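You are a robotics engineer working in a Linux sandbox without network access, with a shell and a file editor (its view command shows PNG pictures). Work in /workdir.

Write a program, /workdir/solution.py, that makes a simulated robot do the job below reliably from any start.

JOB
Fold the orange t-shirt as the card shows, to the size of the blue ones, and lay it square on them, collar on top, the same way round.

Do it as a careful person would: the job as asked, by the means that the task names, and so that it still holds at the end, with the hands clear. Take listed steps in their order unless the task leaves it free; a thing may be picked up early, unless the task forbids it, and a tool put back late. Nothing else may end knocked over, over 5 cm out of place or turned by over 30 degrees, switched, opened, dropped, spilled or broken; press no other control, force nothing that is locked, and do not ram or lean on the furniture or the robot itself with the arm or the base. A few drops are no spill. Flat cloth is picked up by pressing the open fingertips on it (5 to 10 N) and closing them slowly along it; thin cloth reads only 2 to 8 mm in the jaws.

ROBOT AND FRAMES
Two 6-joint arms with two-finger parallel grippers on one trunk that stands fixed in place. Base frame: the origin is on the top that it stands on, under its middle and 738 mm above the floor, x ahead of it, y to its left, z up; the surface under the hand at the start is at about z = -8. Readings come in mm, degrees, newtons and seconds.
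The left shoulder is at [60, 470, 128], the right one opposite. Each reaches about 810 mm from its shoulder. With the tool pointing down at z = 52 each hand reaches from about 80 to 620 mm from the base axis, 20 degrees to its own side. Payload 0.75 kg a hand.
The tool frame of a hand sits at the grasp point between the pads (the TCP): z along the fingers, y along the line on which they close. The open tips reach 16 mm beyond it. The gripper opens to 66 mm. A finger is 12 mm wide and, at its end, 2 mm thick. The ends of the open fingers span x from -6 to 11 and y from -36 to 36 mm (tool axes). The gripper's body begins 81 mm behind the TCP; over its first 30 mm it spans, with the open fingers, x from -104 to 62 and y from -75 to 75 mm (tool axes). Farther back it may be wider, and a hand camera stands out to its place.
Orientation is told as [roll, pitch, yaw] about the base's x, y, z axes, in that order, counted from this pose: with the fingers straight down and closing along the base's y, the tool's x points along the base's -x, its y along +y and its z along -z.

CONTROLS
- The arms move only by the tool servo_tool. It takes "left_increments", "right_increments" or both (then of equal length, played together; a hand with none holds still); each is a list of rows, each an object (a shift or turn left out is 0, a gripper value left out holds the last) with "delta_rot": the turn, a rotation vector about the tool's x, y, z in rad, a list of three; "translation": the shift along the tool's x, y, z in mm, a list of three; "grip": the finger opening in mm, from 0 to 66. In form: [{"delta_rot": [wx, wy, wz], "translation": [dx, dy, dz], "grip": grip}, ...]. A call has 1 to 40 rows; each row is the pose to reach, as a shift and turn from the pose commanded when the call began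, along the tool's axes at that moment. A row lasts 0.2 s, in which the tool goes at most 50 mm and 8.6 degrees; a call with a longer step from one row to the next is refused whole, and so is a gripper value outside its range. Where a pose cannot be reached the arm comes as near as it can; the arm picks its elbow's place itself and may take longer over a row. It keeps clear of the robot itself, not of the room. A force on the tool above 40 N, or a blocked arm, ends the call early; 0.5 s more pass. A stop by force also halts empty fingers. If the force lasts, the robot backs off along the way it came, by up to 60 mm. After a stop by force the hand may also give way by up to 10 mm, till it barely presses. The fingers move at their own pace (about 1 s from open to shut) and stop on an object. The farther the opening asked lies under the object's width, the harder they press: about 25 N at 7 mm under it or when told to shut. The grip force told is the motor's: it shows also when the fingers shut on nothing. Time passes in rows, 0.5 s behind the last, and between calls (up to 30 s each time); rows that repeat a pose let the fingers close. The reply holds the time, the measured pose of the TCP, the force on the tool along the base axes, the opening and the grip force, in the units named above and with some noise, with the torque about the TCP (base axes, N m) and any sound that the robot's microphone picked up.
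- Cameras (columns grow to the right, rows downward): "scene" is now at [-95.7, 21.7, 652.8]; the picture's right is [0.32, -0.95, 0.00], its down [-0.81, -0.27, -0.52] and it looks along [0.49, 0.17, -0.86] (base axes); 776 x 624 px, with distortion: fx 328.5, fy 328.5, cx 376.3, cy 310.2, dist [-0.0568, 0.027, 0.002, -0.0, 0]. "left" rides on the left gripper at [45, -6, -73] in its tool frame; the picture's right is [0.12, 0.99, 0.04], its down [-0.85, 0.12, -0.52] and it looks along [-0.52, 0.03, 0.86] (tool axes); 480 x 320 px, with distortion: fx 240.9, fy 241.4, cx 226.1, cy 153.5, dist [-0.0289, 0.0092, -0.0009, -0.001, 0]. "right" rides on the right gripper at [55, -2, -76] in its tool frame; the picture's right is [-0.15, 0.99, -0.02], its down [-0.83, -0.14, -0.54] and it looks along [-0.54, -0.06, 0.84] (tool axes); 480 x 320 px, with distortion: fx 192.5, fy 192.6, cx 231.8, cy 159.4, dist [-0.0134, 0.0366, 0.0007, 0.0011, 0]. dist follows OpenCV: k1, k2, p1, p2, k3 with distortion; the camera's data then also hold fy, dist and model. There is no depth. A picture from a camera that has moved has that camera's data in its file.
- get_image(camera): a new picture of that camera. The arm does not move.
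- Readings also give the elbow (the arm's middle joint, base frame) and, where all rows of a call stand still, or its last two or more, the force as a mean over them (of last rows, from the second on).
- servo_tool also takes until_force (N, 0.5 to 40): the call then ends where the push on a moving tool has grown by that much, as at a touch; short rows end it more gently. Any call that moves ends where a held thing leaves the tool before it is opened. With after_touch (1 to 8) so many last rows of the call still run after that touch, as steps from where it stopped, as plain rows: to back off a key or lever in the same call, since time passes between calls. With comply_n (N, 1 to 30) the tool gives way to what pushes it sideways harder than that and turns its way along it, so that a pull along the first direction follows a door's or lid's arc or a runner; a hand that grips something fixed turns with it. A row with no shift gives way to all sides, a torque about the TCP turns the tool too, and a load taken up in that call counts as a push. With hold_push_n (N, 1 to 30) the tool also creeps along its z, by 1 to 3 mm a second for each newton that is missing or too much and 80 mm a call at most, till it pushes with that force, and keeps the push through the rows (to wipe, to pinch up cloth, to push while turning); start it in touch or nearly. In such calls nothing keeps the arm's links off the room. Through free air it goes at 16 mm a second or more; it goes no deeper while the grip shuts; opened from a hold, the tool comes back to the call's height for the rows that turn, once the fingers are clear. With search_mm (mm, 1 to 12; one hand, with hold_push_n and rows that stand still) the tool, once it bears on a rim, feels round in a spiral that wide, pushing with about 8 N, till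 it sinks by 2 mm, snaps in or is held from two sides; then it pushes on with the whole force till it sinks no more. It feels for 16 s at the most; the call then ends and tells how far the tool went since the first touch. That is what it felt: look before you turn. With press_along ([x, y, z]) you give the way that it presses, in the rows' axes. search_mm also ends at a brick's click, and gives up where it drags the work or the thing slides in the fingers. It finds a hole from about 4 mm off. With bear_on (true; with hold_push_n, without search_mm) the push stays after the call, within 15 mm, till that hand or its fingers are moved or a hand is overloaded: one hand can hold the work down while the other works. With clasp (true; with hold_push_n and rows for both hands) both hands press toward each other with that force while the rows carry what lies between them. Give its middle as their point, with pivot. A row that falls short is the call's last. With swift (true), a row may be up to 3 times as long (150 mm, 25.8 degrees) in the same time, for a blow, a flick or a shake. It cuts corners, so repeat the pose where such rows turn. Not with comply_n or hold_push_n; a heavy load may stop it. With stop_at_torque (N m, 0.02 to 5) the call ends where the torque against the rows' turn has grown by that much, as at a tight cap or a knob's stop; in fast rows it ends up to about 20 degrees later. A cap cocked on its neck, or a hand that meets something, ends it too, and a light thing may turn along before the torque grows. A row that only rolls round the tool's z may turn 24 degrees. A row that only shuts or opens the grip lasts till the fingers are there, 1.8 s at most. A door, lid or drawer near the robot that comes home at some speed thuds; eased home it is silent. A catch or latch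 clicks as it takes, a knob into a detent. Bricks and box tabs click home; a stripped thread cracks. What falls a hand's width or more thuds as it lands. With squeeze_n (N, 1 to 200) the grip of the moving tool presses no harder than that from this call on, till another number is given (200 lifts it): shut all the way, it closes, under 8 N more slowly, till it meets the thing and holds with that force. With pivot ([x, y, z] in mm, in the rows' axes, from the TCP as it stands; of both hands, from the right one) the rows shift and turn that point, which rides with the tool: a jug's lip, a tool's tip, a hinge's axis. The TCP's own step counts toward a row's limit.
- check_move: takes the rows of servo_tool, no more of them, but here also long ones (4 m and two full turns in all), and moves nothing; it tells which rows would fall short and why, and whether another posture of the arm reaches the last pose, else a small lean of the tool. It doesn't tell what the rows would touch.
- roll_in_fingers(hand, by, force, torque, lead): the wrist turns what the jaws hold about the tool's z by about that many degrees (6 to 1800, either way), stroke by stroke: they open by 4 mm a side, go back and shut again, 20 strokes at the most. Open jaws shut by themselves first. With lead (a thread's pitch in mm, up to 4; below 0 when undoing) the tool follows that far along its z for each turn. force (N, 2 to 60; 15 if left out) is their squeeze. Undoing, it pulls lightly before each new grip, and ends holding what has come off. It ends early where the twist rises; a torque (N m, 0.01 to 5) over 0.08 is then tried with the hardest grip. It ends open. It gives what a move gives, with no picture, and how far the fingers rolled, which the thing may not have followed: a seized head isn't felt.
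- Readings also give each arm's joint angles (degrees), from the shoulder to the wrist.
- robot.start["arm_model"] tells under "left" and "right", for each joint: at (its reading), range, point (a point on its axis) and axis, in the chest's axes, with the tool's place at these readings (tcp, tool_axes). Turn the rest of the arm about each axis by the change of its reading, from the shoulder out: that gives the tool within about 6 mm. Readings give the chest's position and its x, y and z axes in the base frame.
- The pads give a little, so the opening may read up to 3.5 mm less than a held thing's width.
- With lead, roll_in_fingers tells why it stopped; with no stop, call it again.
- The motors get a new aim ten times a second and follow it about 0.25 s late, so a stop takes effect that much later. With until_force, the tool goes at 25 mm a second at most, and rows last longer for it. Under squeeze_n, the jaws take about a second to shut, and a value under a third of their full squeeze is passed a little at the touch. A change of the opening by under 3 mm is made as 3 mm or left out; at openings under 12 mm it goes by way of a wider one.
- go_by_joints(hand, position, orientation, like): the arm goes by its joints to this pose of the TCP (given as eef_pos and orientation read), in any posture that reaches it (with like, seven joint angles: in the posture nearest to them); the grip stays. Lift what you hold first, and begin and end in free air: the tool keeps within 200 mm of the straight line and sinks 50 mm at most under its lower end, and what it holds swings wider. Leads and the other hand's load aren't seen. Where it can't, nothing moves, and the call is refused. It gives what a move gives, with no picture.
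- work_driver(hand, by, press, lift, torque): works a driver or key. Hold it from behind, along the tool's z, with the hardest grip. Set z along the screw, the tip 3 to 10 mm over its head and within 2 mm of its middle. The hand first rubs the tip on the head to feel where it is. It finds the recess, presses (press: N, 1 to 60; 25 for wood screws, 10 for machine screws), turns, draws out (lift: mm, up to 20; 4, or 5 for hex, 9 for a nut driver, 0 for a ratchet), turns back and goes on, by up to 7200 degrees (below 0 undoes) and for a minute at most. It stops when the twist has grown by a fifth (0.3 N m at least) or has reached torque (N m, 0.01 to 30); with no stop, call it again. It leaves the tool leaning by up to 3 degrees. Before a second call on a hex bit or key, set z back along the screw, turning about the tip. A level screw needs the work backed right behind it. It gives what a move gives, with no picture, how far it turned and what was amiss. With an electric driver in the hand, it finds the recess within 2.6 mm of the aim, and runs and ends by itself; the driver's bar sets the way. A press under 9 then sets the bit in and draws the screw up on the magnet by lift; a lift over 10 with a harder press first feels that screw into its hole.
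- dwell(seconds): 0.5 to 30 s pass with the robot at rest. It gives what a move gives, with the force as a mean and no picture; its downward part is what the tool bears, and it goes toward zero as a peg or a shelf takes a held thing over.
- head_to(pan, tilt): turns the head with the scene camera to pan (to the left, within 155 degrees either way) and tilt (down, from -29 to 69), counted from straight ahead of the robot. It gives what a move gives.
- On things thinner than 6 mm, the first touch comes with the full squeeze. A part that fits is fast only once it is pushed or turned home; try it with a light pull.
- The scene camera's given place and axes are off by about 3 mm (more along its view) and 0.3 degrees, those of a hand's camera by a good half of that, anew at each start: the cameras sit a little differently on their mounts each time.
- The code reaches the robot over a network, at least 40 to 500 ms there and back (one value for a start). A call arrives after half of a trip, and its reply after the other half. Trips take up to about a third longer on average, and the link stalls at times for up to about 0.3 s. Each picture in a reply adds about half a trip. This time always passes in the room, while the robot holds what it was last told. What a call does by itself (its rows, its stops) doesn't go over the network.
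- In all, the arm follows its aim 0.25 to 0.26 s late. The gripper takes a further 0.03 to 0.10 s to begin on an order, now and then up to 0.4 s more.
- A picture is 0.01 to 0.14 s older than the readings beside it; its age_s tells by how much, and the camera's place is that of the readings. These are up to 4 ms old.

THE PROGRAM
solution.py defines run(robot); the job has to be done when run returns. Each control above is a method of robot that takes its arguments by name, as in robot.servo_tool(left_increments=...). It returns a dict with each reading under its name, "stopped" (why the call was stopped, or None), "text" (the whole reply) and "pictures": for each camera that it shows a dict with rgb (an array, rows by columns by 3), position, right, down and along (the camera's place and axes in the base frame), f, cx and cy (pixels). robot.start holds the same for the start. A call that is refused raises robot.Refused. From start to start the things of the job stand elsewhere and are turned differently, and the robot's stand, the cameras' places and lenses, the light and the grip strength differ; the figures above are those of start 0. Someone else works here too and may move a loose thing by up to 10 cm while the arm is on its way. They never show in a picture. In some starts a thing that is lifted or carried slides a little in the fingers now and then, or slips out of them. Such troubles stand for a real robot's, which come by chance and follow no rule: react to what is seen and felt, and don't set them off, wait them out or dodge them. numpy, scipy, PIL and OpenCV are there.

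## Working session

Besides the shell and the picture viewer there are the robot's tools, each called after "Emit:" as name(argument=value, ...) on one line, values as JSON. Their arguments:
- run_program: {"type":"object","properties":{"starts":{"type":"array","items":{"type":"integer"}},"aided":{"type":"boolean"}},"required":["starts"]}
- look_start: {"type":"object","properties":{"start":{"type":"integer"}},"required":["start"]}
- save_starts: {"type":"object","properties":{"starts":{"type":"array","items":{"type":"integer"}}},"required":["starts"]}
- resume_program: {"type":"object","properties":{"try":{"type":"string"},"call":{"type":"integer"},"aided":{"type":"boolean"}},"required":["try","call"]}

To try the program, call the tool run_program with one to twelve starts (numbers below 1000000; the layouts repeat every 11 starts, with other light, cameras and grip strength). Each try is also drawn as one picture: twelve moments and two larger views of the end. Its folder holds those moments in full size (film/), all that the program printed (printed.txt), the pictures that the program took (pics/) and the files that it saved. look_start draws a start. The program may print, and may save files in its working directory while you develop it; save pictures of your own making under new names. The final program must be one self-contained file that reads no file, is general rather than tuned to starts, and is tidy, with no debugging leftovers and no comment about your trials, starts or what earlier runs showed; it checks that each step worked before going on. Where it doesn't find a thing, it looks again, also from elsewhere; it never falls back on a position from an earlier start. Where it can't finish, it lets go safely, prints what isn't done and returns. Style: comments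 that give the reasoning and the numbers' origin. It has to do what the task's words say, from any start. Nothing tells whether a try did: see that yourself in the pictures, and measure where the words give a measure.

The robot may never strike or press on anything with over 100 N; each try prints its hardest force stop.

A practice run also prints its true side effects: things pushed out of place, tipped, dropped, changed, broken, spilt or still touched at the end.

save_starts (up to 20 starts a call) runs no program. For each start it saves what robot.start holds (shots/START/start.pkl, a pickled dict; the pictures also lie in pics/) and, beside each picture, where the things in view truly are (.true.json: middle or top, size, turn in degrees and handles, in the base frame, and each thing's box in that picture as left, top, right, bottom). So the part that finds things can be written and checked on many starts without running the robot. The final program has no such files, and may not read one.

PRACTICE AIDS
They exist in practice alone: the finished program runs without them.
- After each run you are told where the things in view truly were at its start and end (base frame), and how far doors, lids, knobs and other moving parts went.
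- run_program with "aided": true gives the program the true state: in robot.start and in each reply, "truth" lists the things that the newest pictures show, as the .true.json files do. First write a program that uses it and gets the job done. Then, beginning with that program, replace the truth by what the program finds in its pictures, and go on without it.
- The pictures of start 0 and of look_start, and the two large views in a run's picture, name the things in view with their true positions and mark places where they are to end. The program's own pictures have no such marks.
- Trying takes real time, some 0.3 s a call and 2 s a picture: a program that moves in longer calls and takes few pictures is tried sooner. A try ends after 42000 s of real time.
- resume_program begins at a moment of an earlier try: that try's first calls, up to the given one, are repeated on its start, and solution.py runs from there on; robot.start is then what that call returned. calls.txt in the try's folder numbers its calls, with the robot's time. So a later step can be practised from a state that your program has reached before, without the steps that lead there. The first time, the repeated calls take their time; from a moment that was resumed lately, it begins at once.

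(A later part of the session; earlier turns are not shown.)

```bash
cd /workdir; ls; wc -l src/*.py dev/*.py; cat src/10_geometry.py src/20_arms.py
```

```text
dev
pics
runs
shots
solution.py
src
start0
   59 src/10_geometry.py
  220 src/20_arms.py
  202 src/30_vision.py
  157 src/40_handling.py
  176 src/50_spreading.py
   86 src/60_folding.py
   14 dev/cam.py
  239 dev/exp2.py
  113 dev/exp3.py
   24 dev/exp4.py
    3 dev/ids.py
   11 dev/lib.py
   58 dev/lib0.py
  196 dev/lib1.py
  130 dev/mock.py
   24 dev/mocktest.py
   11 dev/runmock.py
   32 dev/sheet.py
   50 dev/trace.py
   24 dev/util.py
 1829 total
import itertools

import cv2
import numpy as np
from scipy import ndimage
from scipy.spatial.transform import Rotation

# ---------------------------------------------------------------------------
# Geometry.  Lengths are in mm and angles in degrees, in the base frame.
# ---------------------------------------------------------------------------


def unit(v):
    v = np.asarray(v, float)
    return v / max(np.linalg.norm(v), 1e-9)


def dist(a, b):
    return np.linalg.norm(np.asarray(a, float) - b, axis=-1)


def heading(v):
    return np.degrees(np.arctan2(v[1], v[0]))


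def toward(angle):
    return np.array([np.cos(np.radians(angle)), np.sin(np.radians(angle))])


def left_of(v):
    return np.array([-v[1], v[0]], float)


def wrap(angle, period=360):
    return (angle + period / 2) % period - period / 2


def at(xy, z):
    return np.array([xy[0], xy[1], z], float)


class Frame:
    """Level axes of a shirt: u runs along its middle toward the collar, v to the left of that."""

    def __init__(self, origin, along):
        self.origin, self.along = np.asarray(origin, float), unit(along)
        self.across = left_of(self.along)

    def place(self, u, v):
        return self.origin + u * self.along + v * self.across

    def local(self, points):
        return (points - self.origin) @ self.along, (points - self.origin) @ self.across


class Trouble(Exception):
    """A step did not work; the caller lets go, looks again and goes on from what it sees."""


# ---------------------------------------------------------------------------
# The arms.  A hand's aim is [x, y, z, yaw, lean x, lean y, opening]: the point
# between the fingertips, the turn about the vertical, and the way and angle in
# which the fingers point off the vertical.
# ---------------------------------------------------------------------------

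HANDS = ("left", "right")
SIDE = {"left": 1, "right": -1}
OTHER = {"left": "right", "right": "left"}
SHOULDER = {hand: np.array([60.0, 470.0 * SIDE[hand], 128.0]) for hand in HANDS}
UPPER_ARM, FOREARM, WRIST = 305.9, 300.0, 200.0    # distances of the joint points in arm_model
TIP = 16.0                                         # the fingertips reach this far beyond the TCP
DOWN = np.diag([-1.0, 1.0, -1.0])                  # the tool's axes at orientation [0, 0, 0]
MAST_RADIUS = 30.0                                 # the trunk, as the scene camera shows it
# Balls (x, y, z in tool axes from the TCP, radius) that cover fingers, rail, cameras and wrist.
HAND_BALLS = np.array([[0, -25, -10, 14], [0, 25, -10, 14], [0, -35, -55, 20], [0, 35, -55, 20],
                       [0, -52, -105, 30], [0, 0, -105, 32], [0, 52, -105, 30], [50, 0, -78, 20],
                       [-45, 0, -115, 30], [-78, 0, -110, 32], [0, 0, -150, 40], [0, 0, -200, 40]], float)


def tool_axes(aim):
    lean = Rotation.from_rotvec([aim[5], -aim[4], 0.0], degrees=True)
    return (lean * Rotation.from_euler("z", aim[3], degrees=True)).as_matrix() @ DOWN


def tool_pose(aim):
    axes = tool_axes(aim)
    return aim[:3] - TIP * axes[:, 2], axes


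def outward(hand, point):
    """The level direction in which the arm points when its hand is at this point."""
    return unit(np.asarray(point, float)[:2] - SHOULDER[hand][:2])


def elbow(hand, aim):
    """Where the elbow is for this aim, or None if a joint would come within about 5 degrees of its end."""
    axes = tool_axes(aim)
    wrist = aim[:3] - (WRIST + TIP) * axes[:, 2] - SHOULDER[hand]
    out, span = np.hypot(wrist[0], wrist[1]), np.linalg.norm(wrist)
    if not (out > 70 and 130 < span < UPPER_ARM + FOREARM - 11):
        return None
    slope = np.arctan2(out, wrist[2]) - np.arccos((UPPER_ARM**2 + span**2 - FOREARM**2) / (2 * UPPER_ARM * span))
    joint = UPPER_ARM * at(np.sin(slope) * wrist[:2] / out, np.cos(slope))
    forearm = (wrist - joint) / FOREARM
    hinge = unit(np.cross(forearm, axes[:, 2]))
    bend, roll, twist = np.degrees(np.arccos(np.clip(
        [forearm @ axes[:, 2], hinge[:2] @ left_of(wrist[:2] / out), hinge @ axes[:, 1]], -1, 1)))
    # A nearly straight wrist is avoided too: the forearm would have to spin there.
    if np.degrees(slope) < 78 and 14 < bend < 121 and roll < 80 and twist < 168:
        return SHOULDER[hand] + joint
    return None


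def within_reach(hand, aim):
    """The aim with the least extra lean that the arm needs to get there, or None."""
    out = outward(hand, aim)
    for extra in sorted(range(-60, 100, 2), key=abs):
        leant = aim.copy()
        leant[4:6] += extra * out
        if elbow(hand, leant) is not None:
            return leant
    return None


def balls(hand, aim):
    """Balls in the base frame that cover this hand and its forearm."""
    tcp, axes = tool_pose(aim)
    centres = tcp + HAND_BALLS[:, :3] @ axes.T
    forearm = np.linspace(centres[-1], elbow(hand, aim), 7)[1:]
    return np.vstack([np.column_stack([centres, HAND_BALLS[:, 3]]), np.column_stack([forearm, np.full(6, 35.0)])])


def gap(a, b):
    return (dist(a[:, None, :3], b[None, :, :3]) - a[:, None, 3] - b[None, :, 3]).min()


def mast_gap(a):
    return (np.hypot(a[:, 0], a[:, 1]) - a[:, 3]).min() - MAST_RADIUS


def give(hand, point):
    """mm by which the soft arm yields to 1 N from below; it grows with the square of the lever."""
    return dist(point[:2], SHOULDER[hand][:2]) ** 2 / 3.5e5


class Arms:
    """Moves both hands through absolute aims and keeps track of the commanded poses."""

    def __init__(self, robot):
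        self.robot = robot
        self.reply = robot.start
        self.aim = {hand: self.measured(hand) for hand in HANDS}
        self.unsure = set(HANDS)    # hands whose commanded pose is known only as well as it is measured

    def opening(self, hand):
        return self.reply[hand + "_opening"]

    def measured(self, hand):
        turn = Rotation.from_euler("xyz", self.reply[hand + "_orientation"], degrees=True)
        fingers = turn.apply([0.0, 0.0, -1.0])
        tip = np.array(self.reply[hand + "_eef_pos"]) + TIP * fingers
        lean = unit(fingers[:2]) * np.degrees(np.arccos(np.clip(-fingers[2], -1, 1)))
        upright = Rotation.from_rotvec([-lean[1], lean[0], 0.0], degrees=True) * turn
        arm = heading(outward(hand, tip))
        yaw = arm + wrap(heading(upright.apply([1.0, 0.0, 0.0])) - arm)
        return np.array([*tip, yaw, *lean, np.clip(self.opening(hand), 0, 66)])

    def jump(self, hand, aim):
        """Goes to an aim by the joints, which also makes the commanded pose exactly known."""
        tcp, axes = tool_pose(aim)
        angles = Rotation.from_matrix(axes @ DOWN).as_euler("xyz", degrees=True)
        self.reply = self.robot.go_by_joints(hand=hand, position=tcp.tolist(), orientation=angles.tolist())
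        self.aim[hand][:6] = (self.measured(hand) if self.reply["stopped"] else aim)[:6]
        if not self.reply["stopped"]:
            self.unsure.discard(hand)

    def go(self, *legs, **options):
        """Plays legs one after the other.  A leg maps hands to aims and may give "step"
        (mm a row at most) and "rows" (so many at least); an empty leg waits for one row."""
        hands = [hand for hand in HANDS if any(hand in leg for leg in legs)]
        rows = [{hand: self.aim[hand] for hand in hands}]
        for leg in legs:
            rows += self._rows(rows[-1], leg, 3 if options.get("swift") else 1)
        g = min(gap(*(balls(hand, within_reach(hand, row.get(hand, self.aim[hand]))) for hand in HANDS)) for row in rows[::2])  #DEV
        m = min(mast_gap(balls(hand, row[hand])) for row in rows[1:] for hand in row) if len(rows) > 1 and hands else 99  #DEV
        if g < 10 or m < 8: log('GAP', g, m)  #DEV
        for first in range(1, len(rows), 40):
            self._play(rows[first:first + 40], options)

    def can_follow(self, hand, aims):
        """Whether one hand can go through these aims without a joint reaching its end."""
        try:
            rows = [{hand: within_reach(hand, aims[0])}]
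            for aim in aims[1:]:
                rows = rows[-1][hand] is not None and self._rows(rows[-1], {hand: aim, "step": 20}, 1) or rows
        except Trouble:
            return False
        return rows[-1][hand] is not None

    @staticmethod
    def _rows(start, leg, haste):
        def reach(hand, aim):
            leant = within_reach(hand, np.array(aim, float))
            if leant is None:
                raise Trouble(f"the {hand} hand cannot reach {np.round(aim[:3])}")
            return leant

        def stride(a, b):
            # A row may shift by 50 mm and turn by 8.6 degrees.
            (p, r), (q, s) = tool_pose(a), tool_pose(b)
            turn = np.degrees(Rotation.from_matrix(r.T @ s).magnitude())
            return max(dist(p, q) / leg.get("step", 48 * haste), turn / (8.3 * haste))

        end = {hand: reach(hand, leg.get(hand, aim)) for hand, aim in start.items()}
        count = max(leg.get("rows", 1), *(int(np.ceil(stride(start[hand], end[hand]))) for hand in start))
        for count in (count + more for more in (0, 1, 2, 4, 7, 12, 20)):
            rows = [{hand: reach(hand, aim + (end[hand] - aim) * k / count) for hand, aim in start.items()}
                    for k in range(1, count + 1)]
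            if all(stride(a[hand], b[hand]) <= 1 for a, b in zip([start] + rows, rows) for hand in start):
                return rows
        raise Trouble("there is no smooth way for the hands")

    def _play(self, rows, options):
        increments = {}
        for hand in rows[0]:
            origin, axes = tool_pose(self.aim[hand])
            increments[hand + "_increments"] = [
                {"translation": (axes.T @ (tool_pose(row[hand])[0] - origin)).tolist(),
                 "delta_rot": Rotation.from_matrix(axes.T @ tool_axes(row[hand])).as_rotvec().tolist(),
                 "grip": float(np.clip(row[hand][6], 0, 66))} for row in rows]
        self.reply = self.robot.servo_tool(**increments, **options)
        for hand, aim in rows[-1].items():
            self.aim[hand] = aim.copy()
        if self.reply["stopped"]:
            # After a stop the robot takes the measured pose as the commanded one.
            for hand in rows[0]:
                self.aim[hand][:6] = self.measured(hand)[:6]
                self.unsure.add(hand)
            raise Trouble(self.reply["stopped"])


def changed(aim, to=None, by=(0, 0, 0), z=None, yaw=None, lean=None, grip=None):
    """A copy of an aim with some of its parts replaced."""
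    aim = np.array(aim, float)
    if to is not None:
        aim[:len(to)] = to
    for where, value in ((2, z), (3, yaw), (slice(4, 6), lean), (6, grip)):
        if value is not None:
            aim[where] = value
    aim[:3] += by
    return aim


def postures(hand, point, closing, slack):
    """Ways to stand both fingertips level at a point, closing along a direction give or take
    slack degrees, as (cost, aim, balls), the best first.  Only a lean about the closing line
    keeps the tips level; beyond 40 degrees the hand's camera comes too near the table."""
    arm, found = heading(outward(hand, point)), []
    for off, flip in itertools.product(np.arange(-slack, slack + 1, 15), (90, -90)):
        yaw = arm + wrap(heading(closing) + off + flip - arm)
        for lean in range(-40, 41, 8):
            aim = np.array([*point, yaw, *(lean * toward(yaw)), 0.0])
            if abs(yaw - arm) < 125 and all(elbow(hand, changed(aim, by=[0, 0, dz])) is not None for dz in (-10, 25)):
                body = balls(hand, aim)
                if mast_gap(body) > 15:
                    found.append((abs(off) + 0.6 * abs(lean) + 0.1 * abs(yaw - arm), aim, body))
    return sorted(found, key=lambda way: way[0])


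def best_postures(wishes, slack):
    """The cheapest postures for {hand: (point, closing)} in which the hands clear each other,
    as (cost, {hand: aim}); (inf, None) if there are none."""
    ways = [postures(hand, point, closing, slack) for hand, (point, closing) in wishes.items()]
    for choice in sorted(itertools.product(*ways), key=lambda choice: sum(way[0] for way in choice))[:3000]:
        if len(choice) == 1 or gap(choice[0][2], choice[1][2]) > 20:
            return sum(way[0] for way in choice), {hand: way[1] for hand, way in zip(wishes, choice)}
    return np.inf, None
```

```bash
cd /workdir; cat src/30_vision.py
```

```text
# ---------------------------------------------------------------------------
# Seeing.  Pictures are redrawn as maps of a level plane, 1 mm a pixel, with x
# upward and y to the left.
# ---------------------------------------------------------------------------

MAP_X, MAP_Y = 660, 620        # the far and the left border of a map
MAP_SHAPE = (720, 1240)
HEM = 295.0                    # the width of the shirt's body as the scene camera shows it spread


def project(picture, points):
    """The pixels at which a camera sees points of the base frame."""
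    rays = np.asarray(points, float) - picture["position"]
    depth = np.maximum(rays @ picture["along"], 1.0)
    x, y = rays @ picture["right"] / depth, rays @ picture["down"] / depth
    k1, k2, p1, p2, k3 = picture["dist"]
    r2 = x * x + y * y
    radial = 1 + r2 * (k1 + r2 * (k2 + r2 * k3))
    return np.stack([picture["cx"] + picture["f"] * (x * radial + 2 * p1 * x * y + p2 * (r2 + 2 * x * x)),
                     picture["cy"] + picture["fy"] * (y * radial + 2 * p2 * x * y + p1 * (r2 + 2 * y * y))], -1)


def plane_view(picture, corner, shape, z):
    """What a picture shows of the plane at height z, from its far left corner on; black outside the picture."""
    rows, columns = np.indices(shape)
    pixels = project(picture, np.stack([corner[0] - rows, corner[1] - columns, np.full(shape, z)], -1))
    pixels = pixels.astype(np.float32)
    rgb = cv2.remap(picture["rgb"].astype(np.float32), pixels[..., 0], pixels[..., 1], cv2.INTER_LINEAR)
    return cv2.GaussianBlur(rgb, (0, 0), 1)


def table_colour(rgb, share):
    """The colour of the brightest share of a view: the white table's, in this camera and light."""
    sample = rgb[::5, ::5].reshape(-1, 3).astype(np.float32)
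    light = sample.sum(1)
    return np.maximum(np.median(sample[light >= np.quantile(light, 1 - share)], 0), 1)


def level_map(picture, z):
    """The scene camera's map of the plane at height z, with the colours scaled so that the table is (1, 1, 1)."""
    rgb = plane_view(picture, (MAP_X, MAP_Y), MAP_SHAPE, z)
    return rgb / table_colour(rgb[MAP_X - 520:MAP_X - 60, MAP_Y - 360:MAP_Y + 360], 0.4)


def places(mask):
    """Base-frame x and y of a mask's pixels."""
    return np.column_stack([MAP_X - rows, MAP_Y - columns]).astype(float)


def value_at(image, points):
    points = np.asarray(points, float)
    rows = np.clip(np.round(MAP_X - points[..., 0]).astype(int), 0, MAP_SHAPE[0] - 1)
    columns = np.clip(np.round(MAP_Y - points[..., 1]).astype(int), 0, MAP_SHAPE[1] - 1)
    return image[rows, columns]


def disc(radius):
    return cv2.getStructuringElement(cv2.MORPH_ELLIPSE, (2 * radius + 1, 2 * radius + 1))


def largest(mask):
    """The largest patch of a mask, with its holes filled."""
    mask = cv2.morphologyEx(mask.astype(np.uint8), cv2.MORPH_OPEN, disc(2))
    count, labels, stats, _ = cv2.connectedComponentsWithStats(mask)
    if count < 2:
        return np.zeros(mask.shape, bool)
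    return ndimage.binary_fill_holes(labels == 1 + stats[1:, cv2.CC_STAT_AREA].argmax())


def is_orange(colours):
    # The cloth's blue is about a quarter of its red; the table's, also in the cloth's warm shadow, over 3/4.
    red, green, blue = np.moveaxis(colours, -1, 0)
    return (blue < 0.58 * red) & (green < 0.84 * red) & (red > 0.13)


def is_blue(colours):
    red, green, blue = np.moveaxis(colours, -1, 0)
    return (red < 0.75 * blue) & (green < 0.92 * blue) & (blue > 0.24)


class Shirt:
    """What one picture shows of the orange shirt, taken to lie at height z."""

    def __init__(self, picture, z):
        self.picture, self.z = picture, z
        self.colours = level_map(picture, z)
        self.orange = is_orange(self.colours)
        self.mask = largest(self.orange)
        self.points = places(self.mask)
        self.area = len(self.points)
        self.distance = cv2.distanceTransform((~self.mask).astype(np.uint8), cv2.DIST_L2, 5)

    def pointing(self, tip):
        """The direction in which the cloth ends at this point of its border."""
        return unit(tip - self.points[dist(self.points, tip) < 45].mean(0))

    def farthest(self, direction, near=None):
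        """The cloth's outermost point in a direction, if wanted among those within 50 mm of a place."""
        points = self.points if near is None else self.points[dist(self.points, near) < 50]
        reach = points @ unit(direction)
        return points[reach > reach.max() - 2].mean(0)

    def print_area(self):
        """How much of the front's white print, about 5000 mm2 in all, is in view."""
        return np.count_nonzero(largest(self.mask & ~self.orange & (self.colours.min(2) > 0.6)))

    def notch(self, a, b):
        """How far the cloth falls back from the line between two of its points."""
        return value_at(self.distance, np.linspace(a, b, 60)).max()

    def hem(self):
        """The hem's corners, the left one first as seen from outside, or None.
        The hem is the only straight edge of its length that ends in two corners."""
        hull = cv2.convexHull(self.points.astype(np.float32))[:, 0]
        found = []
        for angle in range(0, 360, 6):
            left, right = (hull[np.argmax(hull @ toward(angle + turn))] for turn in (-27, 27))
            misfit = abs(dist(left, right) - HEM) / 15
            if misfit < 4:
                frame = Frame(left, left_of(right - left))
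                bulge = -frame.local(hull)[0].min()
                # Next to a corner the cloth does not spread much beyond it.
                u, v = frame.local(self.points[::7])
                flare = max(v[u < 60].max(), -v[u < 60].min() - dist(left, right))
                misfit += bulge / 15 + self.notch(left, right) / 7 + max(flare - 30, 0) / 10
                found.append((misfit + max(250 - u.max(), 0) / 20, angle, left, right))
        return min(found)[2:] if found and min(found)[0] < 5 else None


def hand_camera_shift(picture, shirt, point, z):
    """By how much a hand's own camera sees the cloth round a point shifted against the scene camera's map;
    None if the two disagree.  The hand's camera shares the errors of its arm's readings, so they drop out."""
    half, search = 45, 24
    view = plane_view(picture, point + half, (2 * half + 1,) * 2, z) / table_colour(picture["rgb"], 0.1)
    cloth = is_orange(view)
    table = ~cloth & (view.mean(2) > 0.4)    # the black fingers count as neither
    weights = (cloth.astype(np.float32) - table) * np.exp(-((np.indices(cloth.shape) - half) ** 2).sum(0) / 1200)
    steps = np.moveaxis(half + search - np.indices((2 * (half + search) + 1,) * 2), 0, -1)
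    mapped = 2 * value_at(shirt.orange, point + steps).astype(np.float32) - 1
    agreement = cv2.matchTemplate(mapped, weights.astype(np.float32), cv2.TM_CCORR) / max(abs(weights).sum(), 1)
    shifts = np.moveaxis(np.indices(agreement.shape) - search, 0, -1)
    # Along a straight edge all shifts fit alike; the smallest is taken.
    best = np.unravel_index(np.argmax(agreement - (shifts**2).sum(2) / 6000), agreement.shape)
    return shifts[best].astype(float) if agreement[best] > 0.7 else None


def border(stations, values, low, high):
    """The greatest value in each 4 mm wide strip of stations between low and high (-inf in empty strips)."""
    inside = (stations >= low) & (stations < high)
    tops = np.full(int(np.ceil((high - low) / 4)), -np.inf)
    np.maximum.at(tops, ((stations[inside] - low) // 4).astype(int), values[inside])
    return tops


class Oblong(Frame):
    """The rectangle that a folded shirt's edges follow; the origin is the middle of the edge opposite the collar."""

    def __init__(self, points, along):
        super().__init__(points.mean(0), along)
        for _ in range(3):
            u, v = self.local(points)
            left, right = (border(u, side * v, 0.65 * u.min(), 0.65 * u.max()) for side in (1, -1))
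            bottom, top = (np.median(border(v, side * u, 0.7 * v.min(), 0.7 * v.max())) for side in (-1, 1))
            slope = np.polyfit(4 * np.arange(len(left)), (left - right) / 2, 1)[0]
            self.width, self.length = np.median(left + right), top + bottom
            super().__init__(self.place((top - bottom) / 2, np.median(left - right) / 2),
                             self.along + slope * self.across)
        self.points, self.middle = points, self.origin
        self.origin = self.place(-self.length / 2, 0)


def find_pile(picture, table):
    """The top blue shirt, or None.  Its rounded edges are widest about 26 mm above the table."""
    colours = level_map(picture, table + 26)
    mask = largest(is_blue(colours))
    points = places(mask)
    if len(points) < 20000:
        return None
    box = cv2.boxPoints(cv2.minAreaRect(points.astype(np.float32)))
    along = unit(max(box[1] - box[0], box[2] - box[1], key=np.linalg.norm))
    # The collar is the only narrow dark band on it.
    shade = cv2.morphologyEx(cv2.GaussianBlur(colours.sum(2), (0, 0), 2), cv2.MORPH_BLACKHAT, disc(14))
    shade[ndimage.distance_transform_edt(mask) < 14] = 0
    collar = places(shade >= np.sort(shade[mask])[-1000]).mean(0)
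    return Oblong(points, along * np.sign((collar - points.mean(0)) @ along))


class Spread(Frame):
    """The shirt lying open, hem toward the robot; the origin is the middle of the hem."""

    def __init__(self, shirt):
        body = Oblong(shirt.points[shirt.points[:, 0] < shirt.points[:, 0].min() + 240], [1, 0])
        u, v = body.local(shirt.points)
        # The collar's two points, about 104 mm apart, stand out from the line of the shoulders.
        top = np.maximum(border(v, u, -120, 120), 0.7 * u.max())
        peaks = ndimage.gaussian_filter1d(top, 1, mode="nearest") - ndimage.gaussian_filter1d(top, 4, mode="nearest")
        neck = 21 + np.argmax(peaks[8:26] + peaks[34:52])
        super().__init__(body.origin, body.place(top[neck], 4 * neck - 118) - body.origin)
        self.width, self.length = body.width, top[neck]
```

```bash
cd /workdir; cat src/40_handling.py src/50_spreading.py
```

```text
# ---------------------------------------------------------------------------
# Handling cloth: the moves that all steps of the job are made of.
# ---------------------------------------------------------------------------

TRAVEL_Z = 115.0    # fingertips at this height pass over the heap and the pile


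def parked(hand):
    """An aim beside the work, out of the scene camera's way."""
    return np.array([300.0, 440.0 * SIDE[hand], 230.0, 0.0, 0.0, 0.0, 50.0])


def clear_of_mast(hand, aim):
    """The aim, leant so far that the hand's body stays off the trunk."""
    for extra in range(0, 45, 4):
        leant = within_reach(hand, changed(aim, lean=aim[4:6] - extra * unit(aim[:2])))
        if leant is not None and mast_gap(balls(hand, leant)) > 15:
            return leant
    raise Trouble(f"the {hand} hand cannot get to {np.round(aim[:3])}")


def apart(aims):
    """The aims, with two hands leant away from each other as far as their bodies need."""
    if len(aims) == 1:
        return aims
    for extra in range(0, 60, 4):
        leant = {hand: clear_of_mast(hand, changed(aim, lean=aim[4:6] + extra * unit(aims[OTHER[hand]][:2] - aim[:2])))
                 for hand, aim in aims.items()}
        if gap(*(balls(hand, aim) for hand, aim in leant.items())) > 20:
            return leant
    raise Trouble("the hands would be in each other's way")


def tip_wish(shirt, tip, depth=14):
    """Where and along which line to close the fingers on a corner: they straddle it and pleat up all its layers.
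    The less cloth stands out beyond the grip, the less can stay folded over when it is laid down."""
    out = shirt.pointing(tip)
    return tip - depth * out, left_of(out)


class Handling:
    def __init__(self, robot):
        self.robot = robot
        self.arms = Arms(robot)
        self.table = 0.0    # height of the table
        self.floor = {}     # the same, as each arm reads it

    def picture(self, camera="scene"):
        return self.robot.get_image(camera=camera)["pictures"][camera]

    def look(self, height=4):
        """The shirt as it lies now, its border taken to be this far above the table."""
        return Shirt(self.picture(), self.table + height)

    def park(self, hands=HANDS):
        arms = self.arms
        rise = {hand: changed(arms.aim[hand], z=TRAVEL_Z) for hand in hands if arms.aim[hand][2] < TRAVEL_Z - 30}
        arms.go(rise, {hand: parked(hand) for hand in hands})
        for hand in sorted(arms.unsure.intersection(hands)):
            arms.jump(hand, parked(hand))

    def hover(self, aims, opening, above=32):
        """Brings open hands over their aims.  Returns the aims, shifted against what the soft joints miss."""
        arms = self.arms
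        arms.go({hand: changed(aim, z=max(TRAVEL_Z, aim[2] + 70), grip=opening) for hand, aim in aims.items()},
                {hand: changed(aim, by=[0, 0, above], grip=opening) for hand, aim in aims.items()})
        misses = {hand: aim[:2] - arms.measured(hand)[:2] for hand, aim in aims.items()}
        if max(np.linalg.norm(miss) for miss in misses.values()) > 25:
            arms.unsure.update(aims)
            raise Trouble("a hand did not get to its place")
        return {hand: changed(aim, by=at(0.7 * misses[hand], 0), grip=opening) for hand, aim in aims.items()}

    def correct(self, aims, shirt, points, height=3):
        """Shifts hovering hands' aims to where their own cameras see these points of the shirt."""
        for hand, aim in aims.items():
            shift = hand_camera_shift(self.picture(hand), shirt, points[hand], self.floor[hand] + height)
            self.robot.note(shift, points[hand])  #DEV
            if shift is None: shift = np.zeros(2)  #DEV
            if shift is None:
                raise Trouble("the shirt is not where it was seen")
            aims[hand] = changed(aim, by=at(shift, 0))
        return aims

    def stances(self, wishes, slack):
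        return best_postures({hand: (at(point, self.floor[hand]), closing)
                              for hand, (point, closing) in wishes.items()}, slack)

    def pinch(self, shirt, wishes, opening=44, slack=45, push=5.0, lift=30):
        """Pinches up cloth from the table at {hand: (point, closing direction)}."""
        for point, closing in wishes.values(): self.robot.mark(point - closing * opening / 2, point + closing * opening / 2)  #DEV
        aims = self.stances(wishes, slack)[1]
        if aims is None:
            raise Trouble("the cloth is out of reach there")
        aims = self.correct(self.hover(aims, opening), shirt, {hand: wish[0] for hand, wish in wishes.items()})

        def pressed(extra, grip):
            return {hand: changed(aim, by=[0, 0, extra - push * give(hand, aim)], grip=grip)
                    for hand, aim in aims.items()}

        self.arms.go({**pressed(1.5, opening), "rows": 3}, pressed(0, 0.8 * opening), pressed(-1.5, 0.4 * opening),
                     pressed(0, 0), pressed(1.5, 0), pressed(3, 0), {**pressed(lift, 0), "rows": 2})
        self.check_hold(wishes)

    def check_hold(self, hands):
        for hand in hands:
            if self.arms.opening(hand) < 1.0:    # cloth reads 2 mm or more, empty jaws 0
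                raise Trouble(f"the {hand} hand holds nothing")

    def let_go(self, hands, away=None, opening=30):
        """Opens, draws the fingers off the cloth and parks."""
        aims = {hand: self.arms.aim[hand] for hand in hands}
        away = away or {hand: np.zeros(2) for hand in hands}
        self.arms.go({hand: changed(aim, by=[0, 0, 1.5], grip=opening) for hand, aim in aims.items()},
                     {hand: changed(aim, by=[0, 0, 3], grip=opening) for hand, aim in aims.items()},
                     {hand: changed(aim, by=at(away[hand], 25), grip=opening) for hand, aim in aims.items()},
                     {hand: changed(aim, by=at(away[hand], 90), grip=opening) for hand, aim in aims.items()})
        self.park(hands)

    def carried(self, hand, point, turn=0.0):
        """The aim that takes a holding hand to a point, as upright as it can be, turned as far as its wrist allows."""
        arm = heading(outward(hand, point))
        yaw = arm + np.clip(self.arms.aim[hand][3] + turn - arm, -130, 130)
        return clear_of_mast(hand, changed(self.arms.aim[hand], to=point, yaw=yaw, lean=0))

    def span(self):
        """From the right hand's aim to the left one's."""
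        return self.arms.aim["left"][:2] - self.arms.aim["right"][:2]

    def pair(self, middle, z, width, angle=90.0):
        """Aims for both hands, the left one lying from the right one in the direction angle."""
        turn = wrap(angle - heading(self.span()))
        return apart({hand: self.carried(hand, at(middle + SIDE[hand] * width / 2 * toward(angle), self.floor[hand] + z),
                                         turn) for hand in HANDS})

    def lift_pair(self, middle, z, angle=90.0):
        """Lifts what both hands hold, then swings them round each other at a constant distance."""
        start = (self.arms.aim["left"][:3] + self.arms.aim["right"][:3]) / 2
        width, first = dist(self.arms.aim["left"][:3], self.arms.aim["right"][:3]), heading(self.span())
        self.arms.go(*[self.pair(start[:2] + share * (middle - start[:2]), start[2] + rise * (z - start[2]),
                                 width, first + share * wrap(angle - first))
                       for share, rise in ((0.15, 0.4), (0.55, 0.8), (1, 1))])
        self.check_hold(HANDS)

    def stretch(self, limit):
        """Draws the hands apart till the cloth holds the soft arms back.  Returns their distance then."""
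        arms, lags = self.arms, []
        while True:
            width = np.linalg.norm(self.span())
            reached = dist(arms.measured("left")[:2], arms.measured("right")[:2])
            lags.append(width - reached)
            # Friction alone leaves the hands up to about 14 mm short.
            if lags[-1] > max(min(lags), 12) + 9 or width >= limit - 1:
                return reached
            step = at(unit(self.span()) * min(20, (limit - width) / 2), 0)
            arms.go({hand: changed(arms.aim[hand], by=SIDE[hand] * step) for hand in HANDS})


# ---------------------------------------------------------------------------
# Step 1 of the card: face down, spread flat.
# ---------------------------------------------------------------------------

HEM_X = 110.0    # the spread shirt reaches from here, just before the trunk, to the end of the arms' common reach


class Spreading(Handling):
    def survey(self):
        """Feels for the table with both hands and finds the pile."""
        for hand in HANDS:
            self.arms.jump(hand, parked(hand))
        self.robot.head_to(pan=0, tilt=54)
        picture = self.picture()
        colours = level_map(picture, 0.0)
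        room = ndimage.distance_transform_edt(~(largest(is_orange(colours)) | largest(is_blue(colours))))
        aims = {}
        for hand in HANDS:
            spots = np.array([(x, y * SIDE[hand]) for y in (130, 200, 270, 340) for x in (440, 480, 330, 140)], float)
            spot = spots[np.argmax(np.minimum(value_at(room, spots), 60))]
            aims[hand] = changed(parked(hand), to=at(spot, -12), yaw=heading(outward(hand, spot)))
        aims = self.hover(aims, 20)
        self.arms.go({**aims, "rows": 4})
        self.floor = {hand: self.arms.measured(hand)[2] for hand in HANDS}
        self.table = float(np.mean(list(self.floor.values())))
        self.park()
        self.pile = find_pile(self.picture(), self.table)
        self.far_hand = "left" if self.pile.middle[1] < 0 else "right"
        self.pile_hand = OTHER[self.far_hand]
        self.side = SIDE[self.far_hand]
        x, y = self.pile.points[:, 0], self.pile.points[:, 1] * self.side
        self.edge = float(y.max())
        self.lane = self.side * max(0.0, float((y + np.where(x > HEM_X + 230, 220, 180)).max()))

    def draw_out(self):
        """Takes the heap in its middle and drags it away from the pile, so that an end of the shirt trails."""
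        arms, side = self.arms, self.side
        middle = self.look(35).points.mean(0)
        hand = self.far_hand if middle[1] * side > -30 else self.pile_hand
        aim = changed(parked(hand), to=at(middle, self.table + 48), yaw=heading(outward(hand, middle)))
        arms.go({hand: changed(aim, z=140)}, {hand: aim, "step": 35},
                *[{hand: changed(aim, by=[0, 0, -1.5 * k], grip=0)} for k in (1, 2, 3, 4)],
                {hand: changed(aim, z=200, grip=0)})
        self.check_hold([hand])
        y = max(-70, self.edge + 80)
        arms.go({hand: self.carried(hand, [320, side * y, 370])},
                {hand: self.carried(hand, [320, side * (y + 320), 45]), "step": 45})
        self.let_go([hand])

    def pass_on(self, hand):
        """Lets the shirt hang from one hand, trails its lowest point on the table and takes that with the other."""
        arms, side, other = self.arms, self.side, OTHER[hand]
        if hand == self.pile_hand:
            hang, end = 165, max(-90, self.edge + 60)
        else:
            hang = max(-20, self.edge + 90)
            end = hang + 270
        if arms.aim[other][6] == 0:
            arms.go({hand: self.carried(hand, at(arms.aim[hand][:2], 330))},
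                    {hand: self.carried(hand, at(arms.aim[hand][:2], 420)), other: changed(arms.aim[other], grip=50)})
        arms.go({hand: self.carried(hand, [300, side * hang, 530]), other: parked(other)}, {},
                {hand: self.carried(hand, [300, side * end, 250]), "step": 40})
        self.check_hold([hand])
        shirt = self.look()
        self.pinch(shirt, {other: tip_wish(shirt, shirt.farthest([0, SIDE[other]]), 17)})

    def lay_diagonally(self, shirt):
        """From any grip the lowest point is a far end of the shirt, so passing it on ends with one hand at a
        corner of the hem and the other at the opposite shoulder.  Laid down so, it shows a third corner."""
        arms, side = self.arms, self.side
        tip = shirt.farthest([0, -side])
        if not self.stances({self.pile_hand: tip_wish(shirt, tip, 17)}, 90)[1]:
            self.fetch(shirt, tip, np.array([300, side * max(0, self.edge + 80)]) - tip)
            shirt = self.look()
        self.pinch(shirt, {self.pile_hand: tip_wish(shirt, shirt.farthest([0, -side]), 17)}, slack=90)
        self.pass_on(self.pile_hand)
        self.pass_on(self.far_hand)
        y = side * (max(-90, self.edge + 45) + 235)
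        arms.go(self.pair([360, y], 340, 380))
        width = self.stretch(485)
        arms.go(self.pair([490, y], 310, width), {**self.pair([225, y], 30, width), "step": 45})
        self.let_go(HANDS)

    def lay_by_side(self, shirt, corner, sleeve):
        """Lays the shirt across the table from a corner of the hem and a sleeve; the hem then lies open."""
        self.pinch(shirt, {self.pile_hand: tip_wish(shirt, corner), self.far_hand: tip_wish(shirt, sleeve)}, slack=90)
        y = self.side * (max(-10, self.edge + 75) + 140)
        self.lift_pair(np.array([380, y]), 380)
        width = self.stretch(380)
        self.arms.go(self.pair([500, y], 340, width), {**self.pair([220, y], 40, width), "step": 45},
                     {**self.pair([165, y], 14, width), "step": 30})
        self.let_go(HANDS)

    def lay_by_hem(self, shirt, left, right):
        """Lets the shirt hang from the hem's corners, if it can be with the left hand at the first, and lays it
        down toward the robot."""
        for a, b in ((left, right), (right, left)):
            wishes = {hand: tip_wish(shirt, tip) for hand, tip in zip(HANDS, (a, b))}
            if abs(wrap(heading(a - b) - 90)) < 140 and self.stances(wishes, 90)[1]:
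                break
        else:
            return self.fetch(shirt, max(left, right, key=np.linalg.norm), np.array([300, self.lane]) - (left + right) / 2)
        self.pinch(shirt, wishes, slack=90)
        self.lift_pair(np.array([380, self.lane]), 450)
        width = self.stretch(HEM + 5)
        self.robot.snap()  #DEV
        self.arms.go({**self.pair([550, self.lane], 420, width), "step": 35},
                     {**self.pair([HEM_X + 70, self.lane], 40, width), "step": 45},
                     {**self.pair([HEM_X, self.lane], 12, width), "step": 30})
        self.let_go(HANDS, away={hand: np.array([-6, 15 * SIDE[hand]]) for hand in HANDS})

    def fetch(self, shirt, tip, way):
        hand = "left" if tip[1] + way[1] / 2 > 0 else "right"
        self.pinch(shirt, {hand: tip_wish(shirt, tip)}, slack=90)
        self.arms.go({hand: self.carried(hand, at(tip + way, 50))})
        self.let_go([hand])

    def hang_by_shoulders(self, shirt, spread):
        u, v = spread.local(shirt.points)
        wishes = {}
        for hand in HANDS:
            out = min(self.shoulder_v, border(u, SIDE[hand] * v, spread.length - 70, spread.length - 60).max() - 14)
            edge = spread.place(border(SIDE[hand] * v, u, out - 2, out + 2)[0], SIDE[hand] * out)
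            wishes[hand] = tip_wish(shirt, edge, 11)
        self.pinch(shirt, wishes, opening=36)
        return dist(wishes["left"][0], wishes["right"][0])

    def lay_by_shoulders(self, shirt, spread):
        """Hung from the shoulders, hem and sleeves drop out of their folds; trailing on the table keeps them flat."""
        width = self.hang_by_shoulders(shirt, spread)
        self.arms.go(self.pair([340, self.lane], 230, width), self.pair([170, self.lane], 430, width))
        self.check_hold(HANDS)
        width = self.stretch(width + 30)
        self.robot.snap()  #DEV
        self.arms.go({**self.pair([HEM_X - 20, self.lane], 400, width), "step": 25},
                     {**self.pair([HEM_X + 325, self.lane], 45, width), "step": 40},
                     {**self.pair([HEM_X + 390, self.lane], 12, width), "step": 30})
        self.let_go(HANDS, away={hand: np.array([10, 15 * SIDE[hand]]) for hand in HANDS})

    def turn_face_down(self, shirt, spread):
        """Lays the shirt sideways from the shoulders, front first, so that the hem can be taken the other way round."""
        width = self.hang_by_shoulders(shirt, spread)
        angle, y = 90 - 90 * self.side, max(-40, self.edge + 70)
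        self.lift_pair(np.array([290, self.side * y]), 420, angle)
        self.arms.go({**self.pair([280, self.side * 220], 130, width, angle), "step": 40},
                     self.pair([280, self.side * 220], 60, width, angle))
        self.let_go(HANDS)

    def spread_step(self, shirt, last):
        """Takes the next step toward the spread shirt; returns its name, or None when the shirt lies ready."""
        hem = shirt.hem()
        if last == "diagonal":
            corner, third = shirt.farthest([-0.3, -self.side]), shirt.farthest([1, -0.5 * self.side])
            if shirt.notch(corner, third) < 18 and abs(dist(corner, third) - HEM) < 55:
                self.lay_by_hem(shirt, third, corner)
                return "hem"
            if dist(corner, third) > 170:
                self.lay_by_side(shirt, corner, third)
                return "side"
        elif hem is not None:
            spread = Spread(shirt) if shirt.area > 100000 and abs(heading(hem[0] - hem[1]) - 90) < 25 else None
            if spread is None or spread.length < 355:
                self.lay_by_hem(shirt, *(hem[::-1] if shirt.print_area() > 300 and last != "turn" else hem))
                return "hem"
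            log('spread', spread.width, spread.length, heading(spread.along), shirt.area)  #DEV
            if shirt.print_area() > 1500:
                self.turn_face_down(shirt, spread)
                return "turn"
            if last == "shoulders":
                return None
            self.lay_by_shoulders(shirt, spread)
            return "shoulders"
        self.lay_diagonally(shirt)
        return "diagonal"
```

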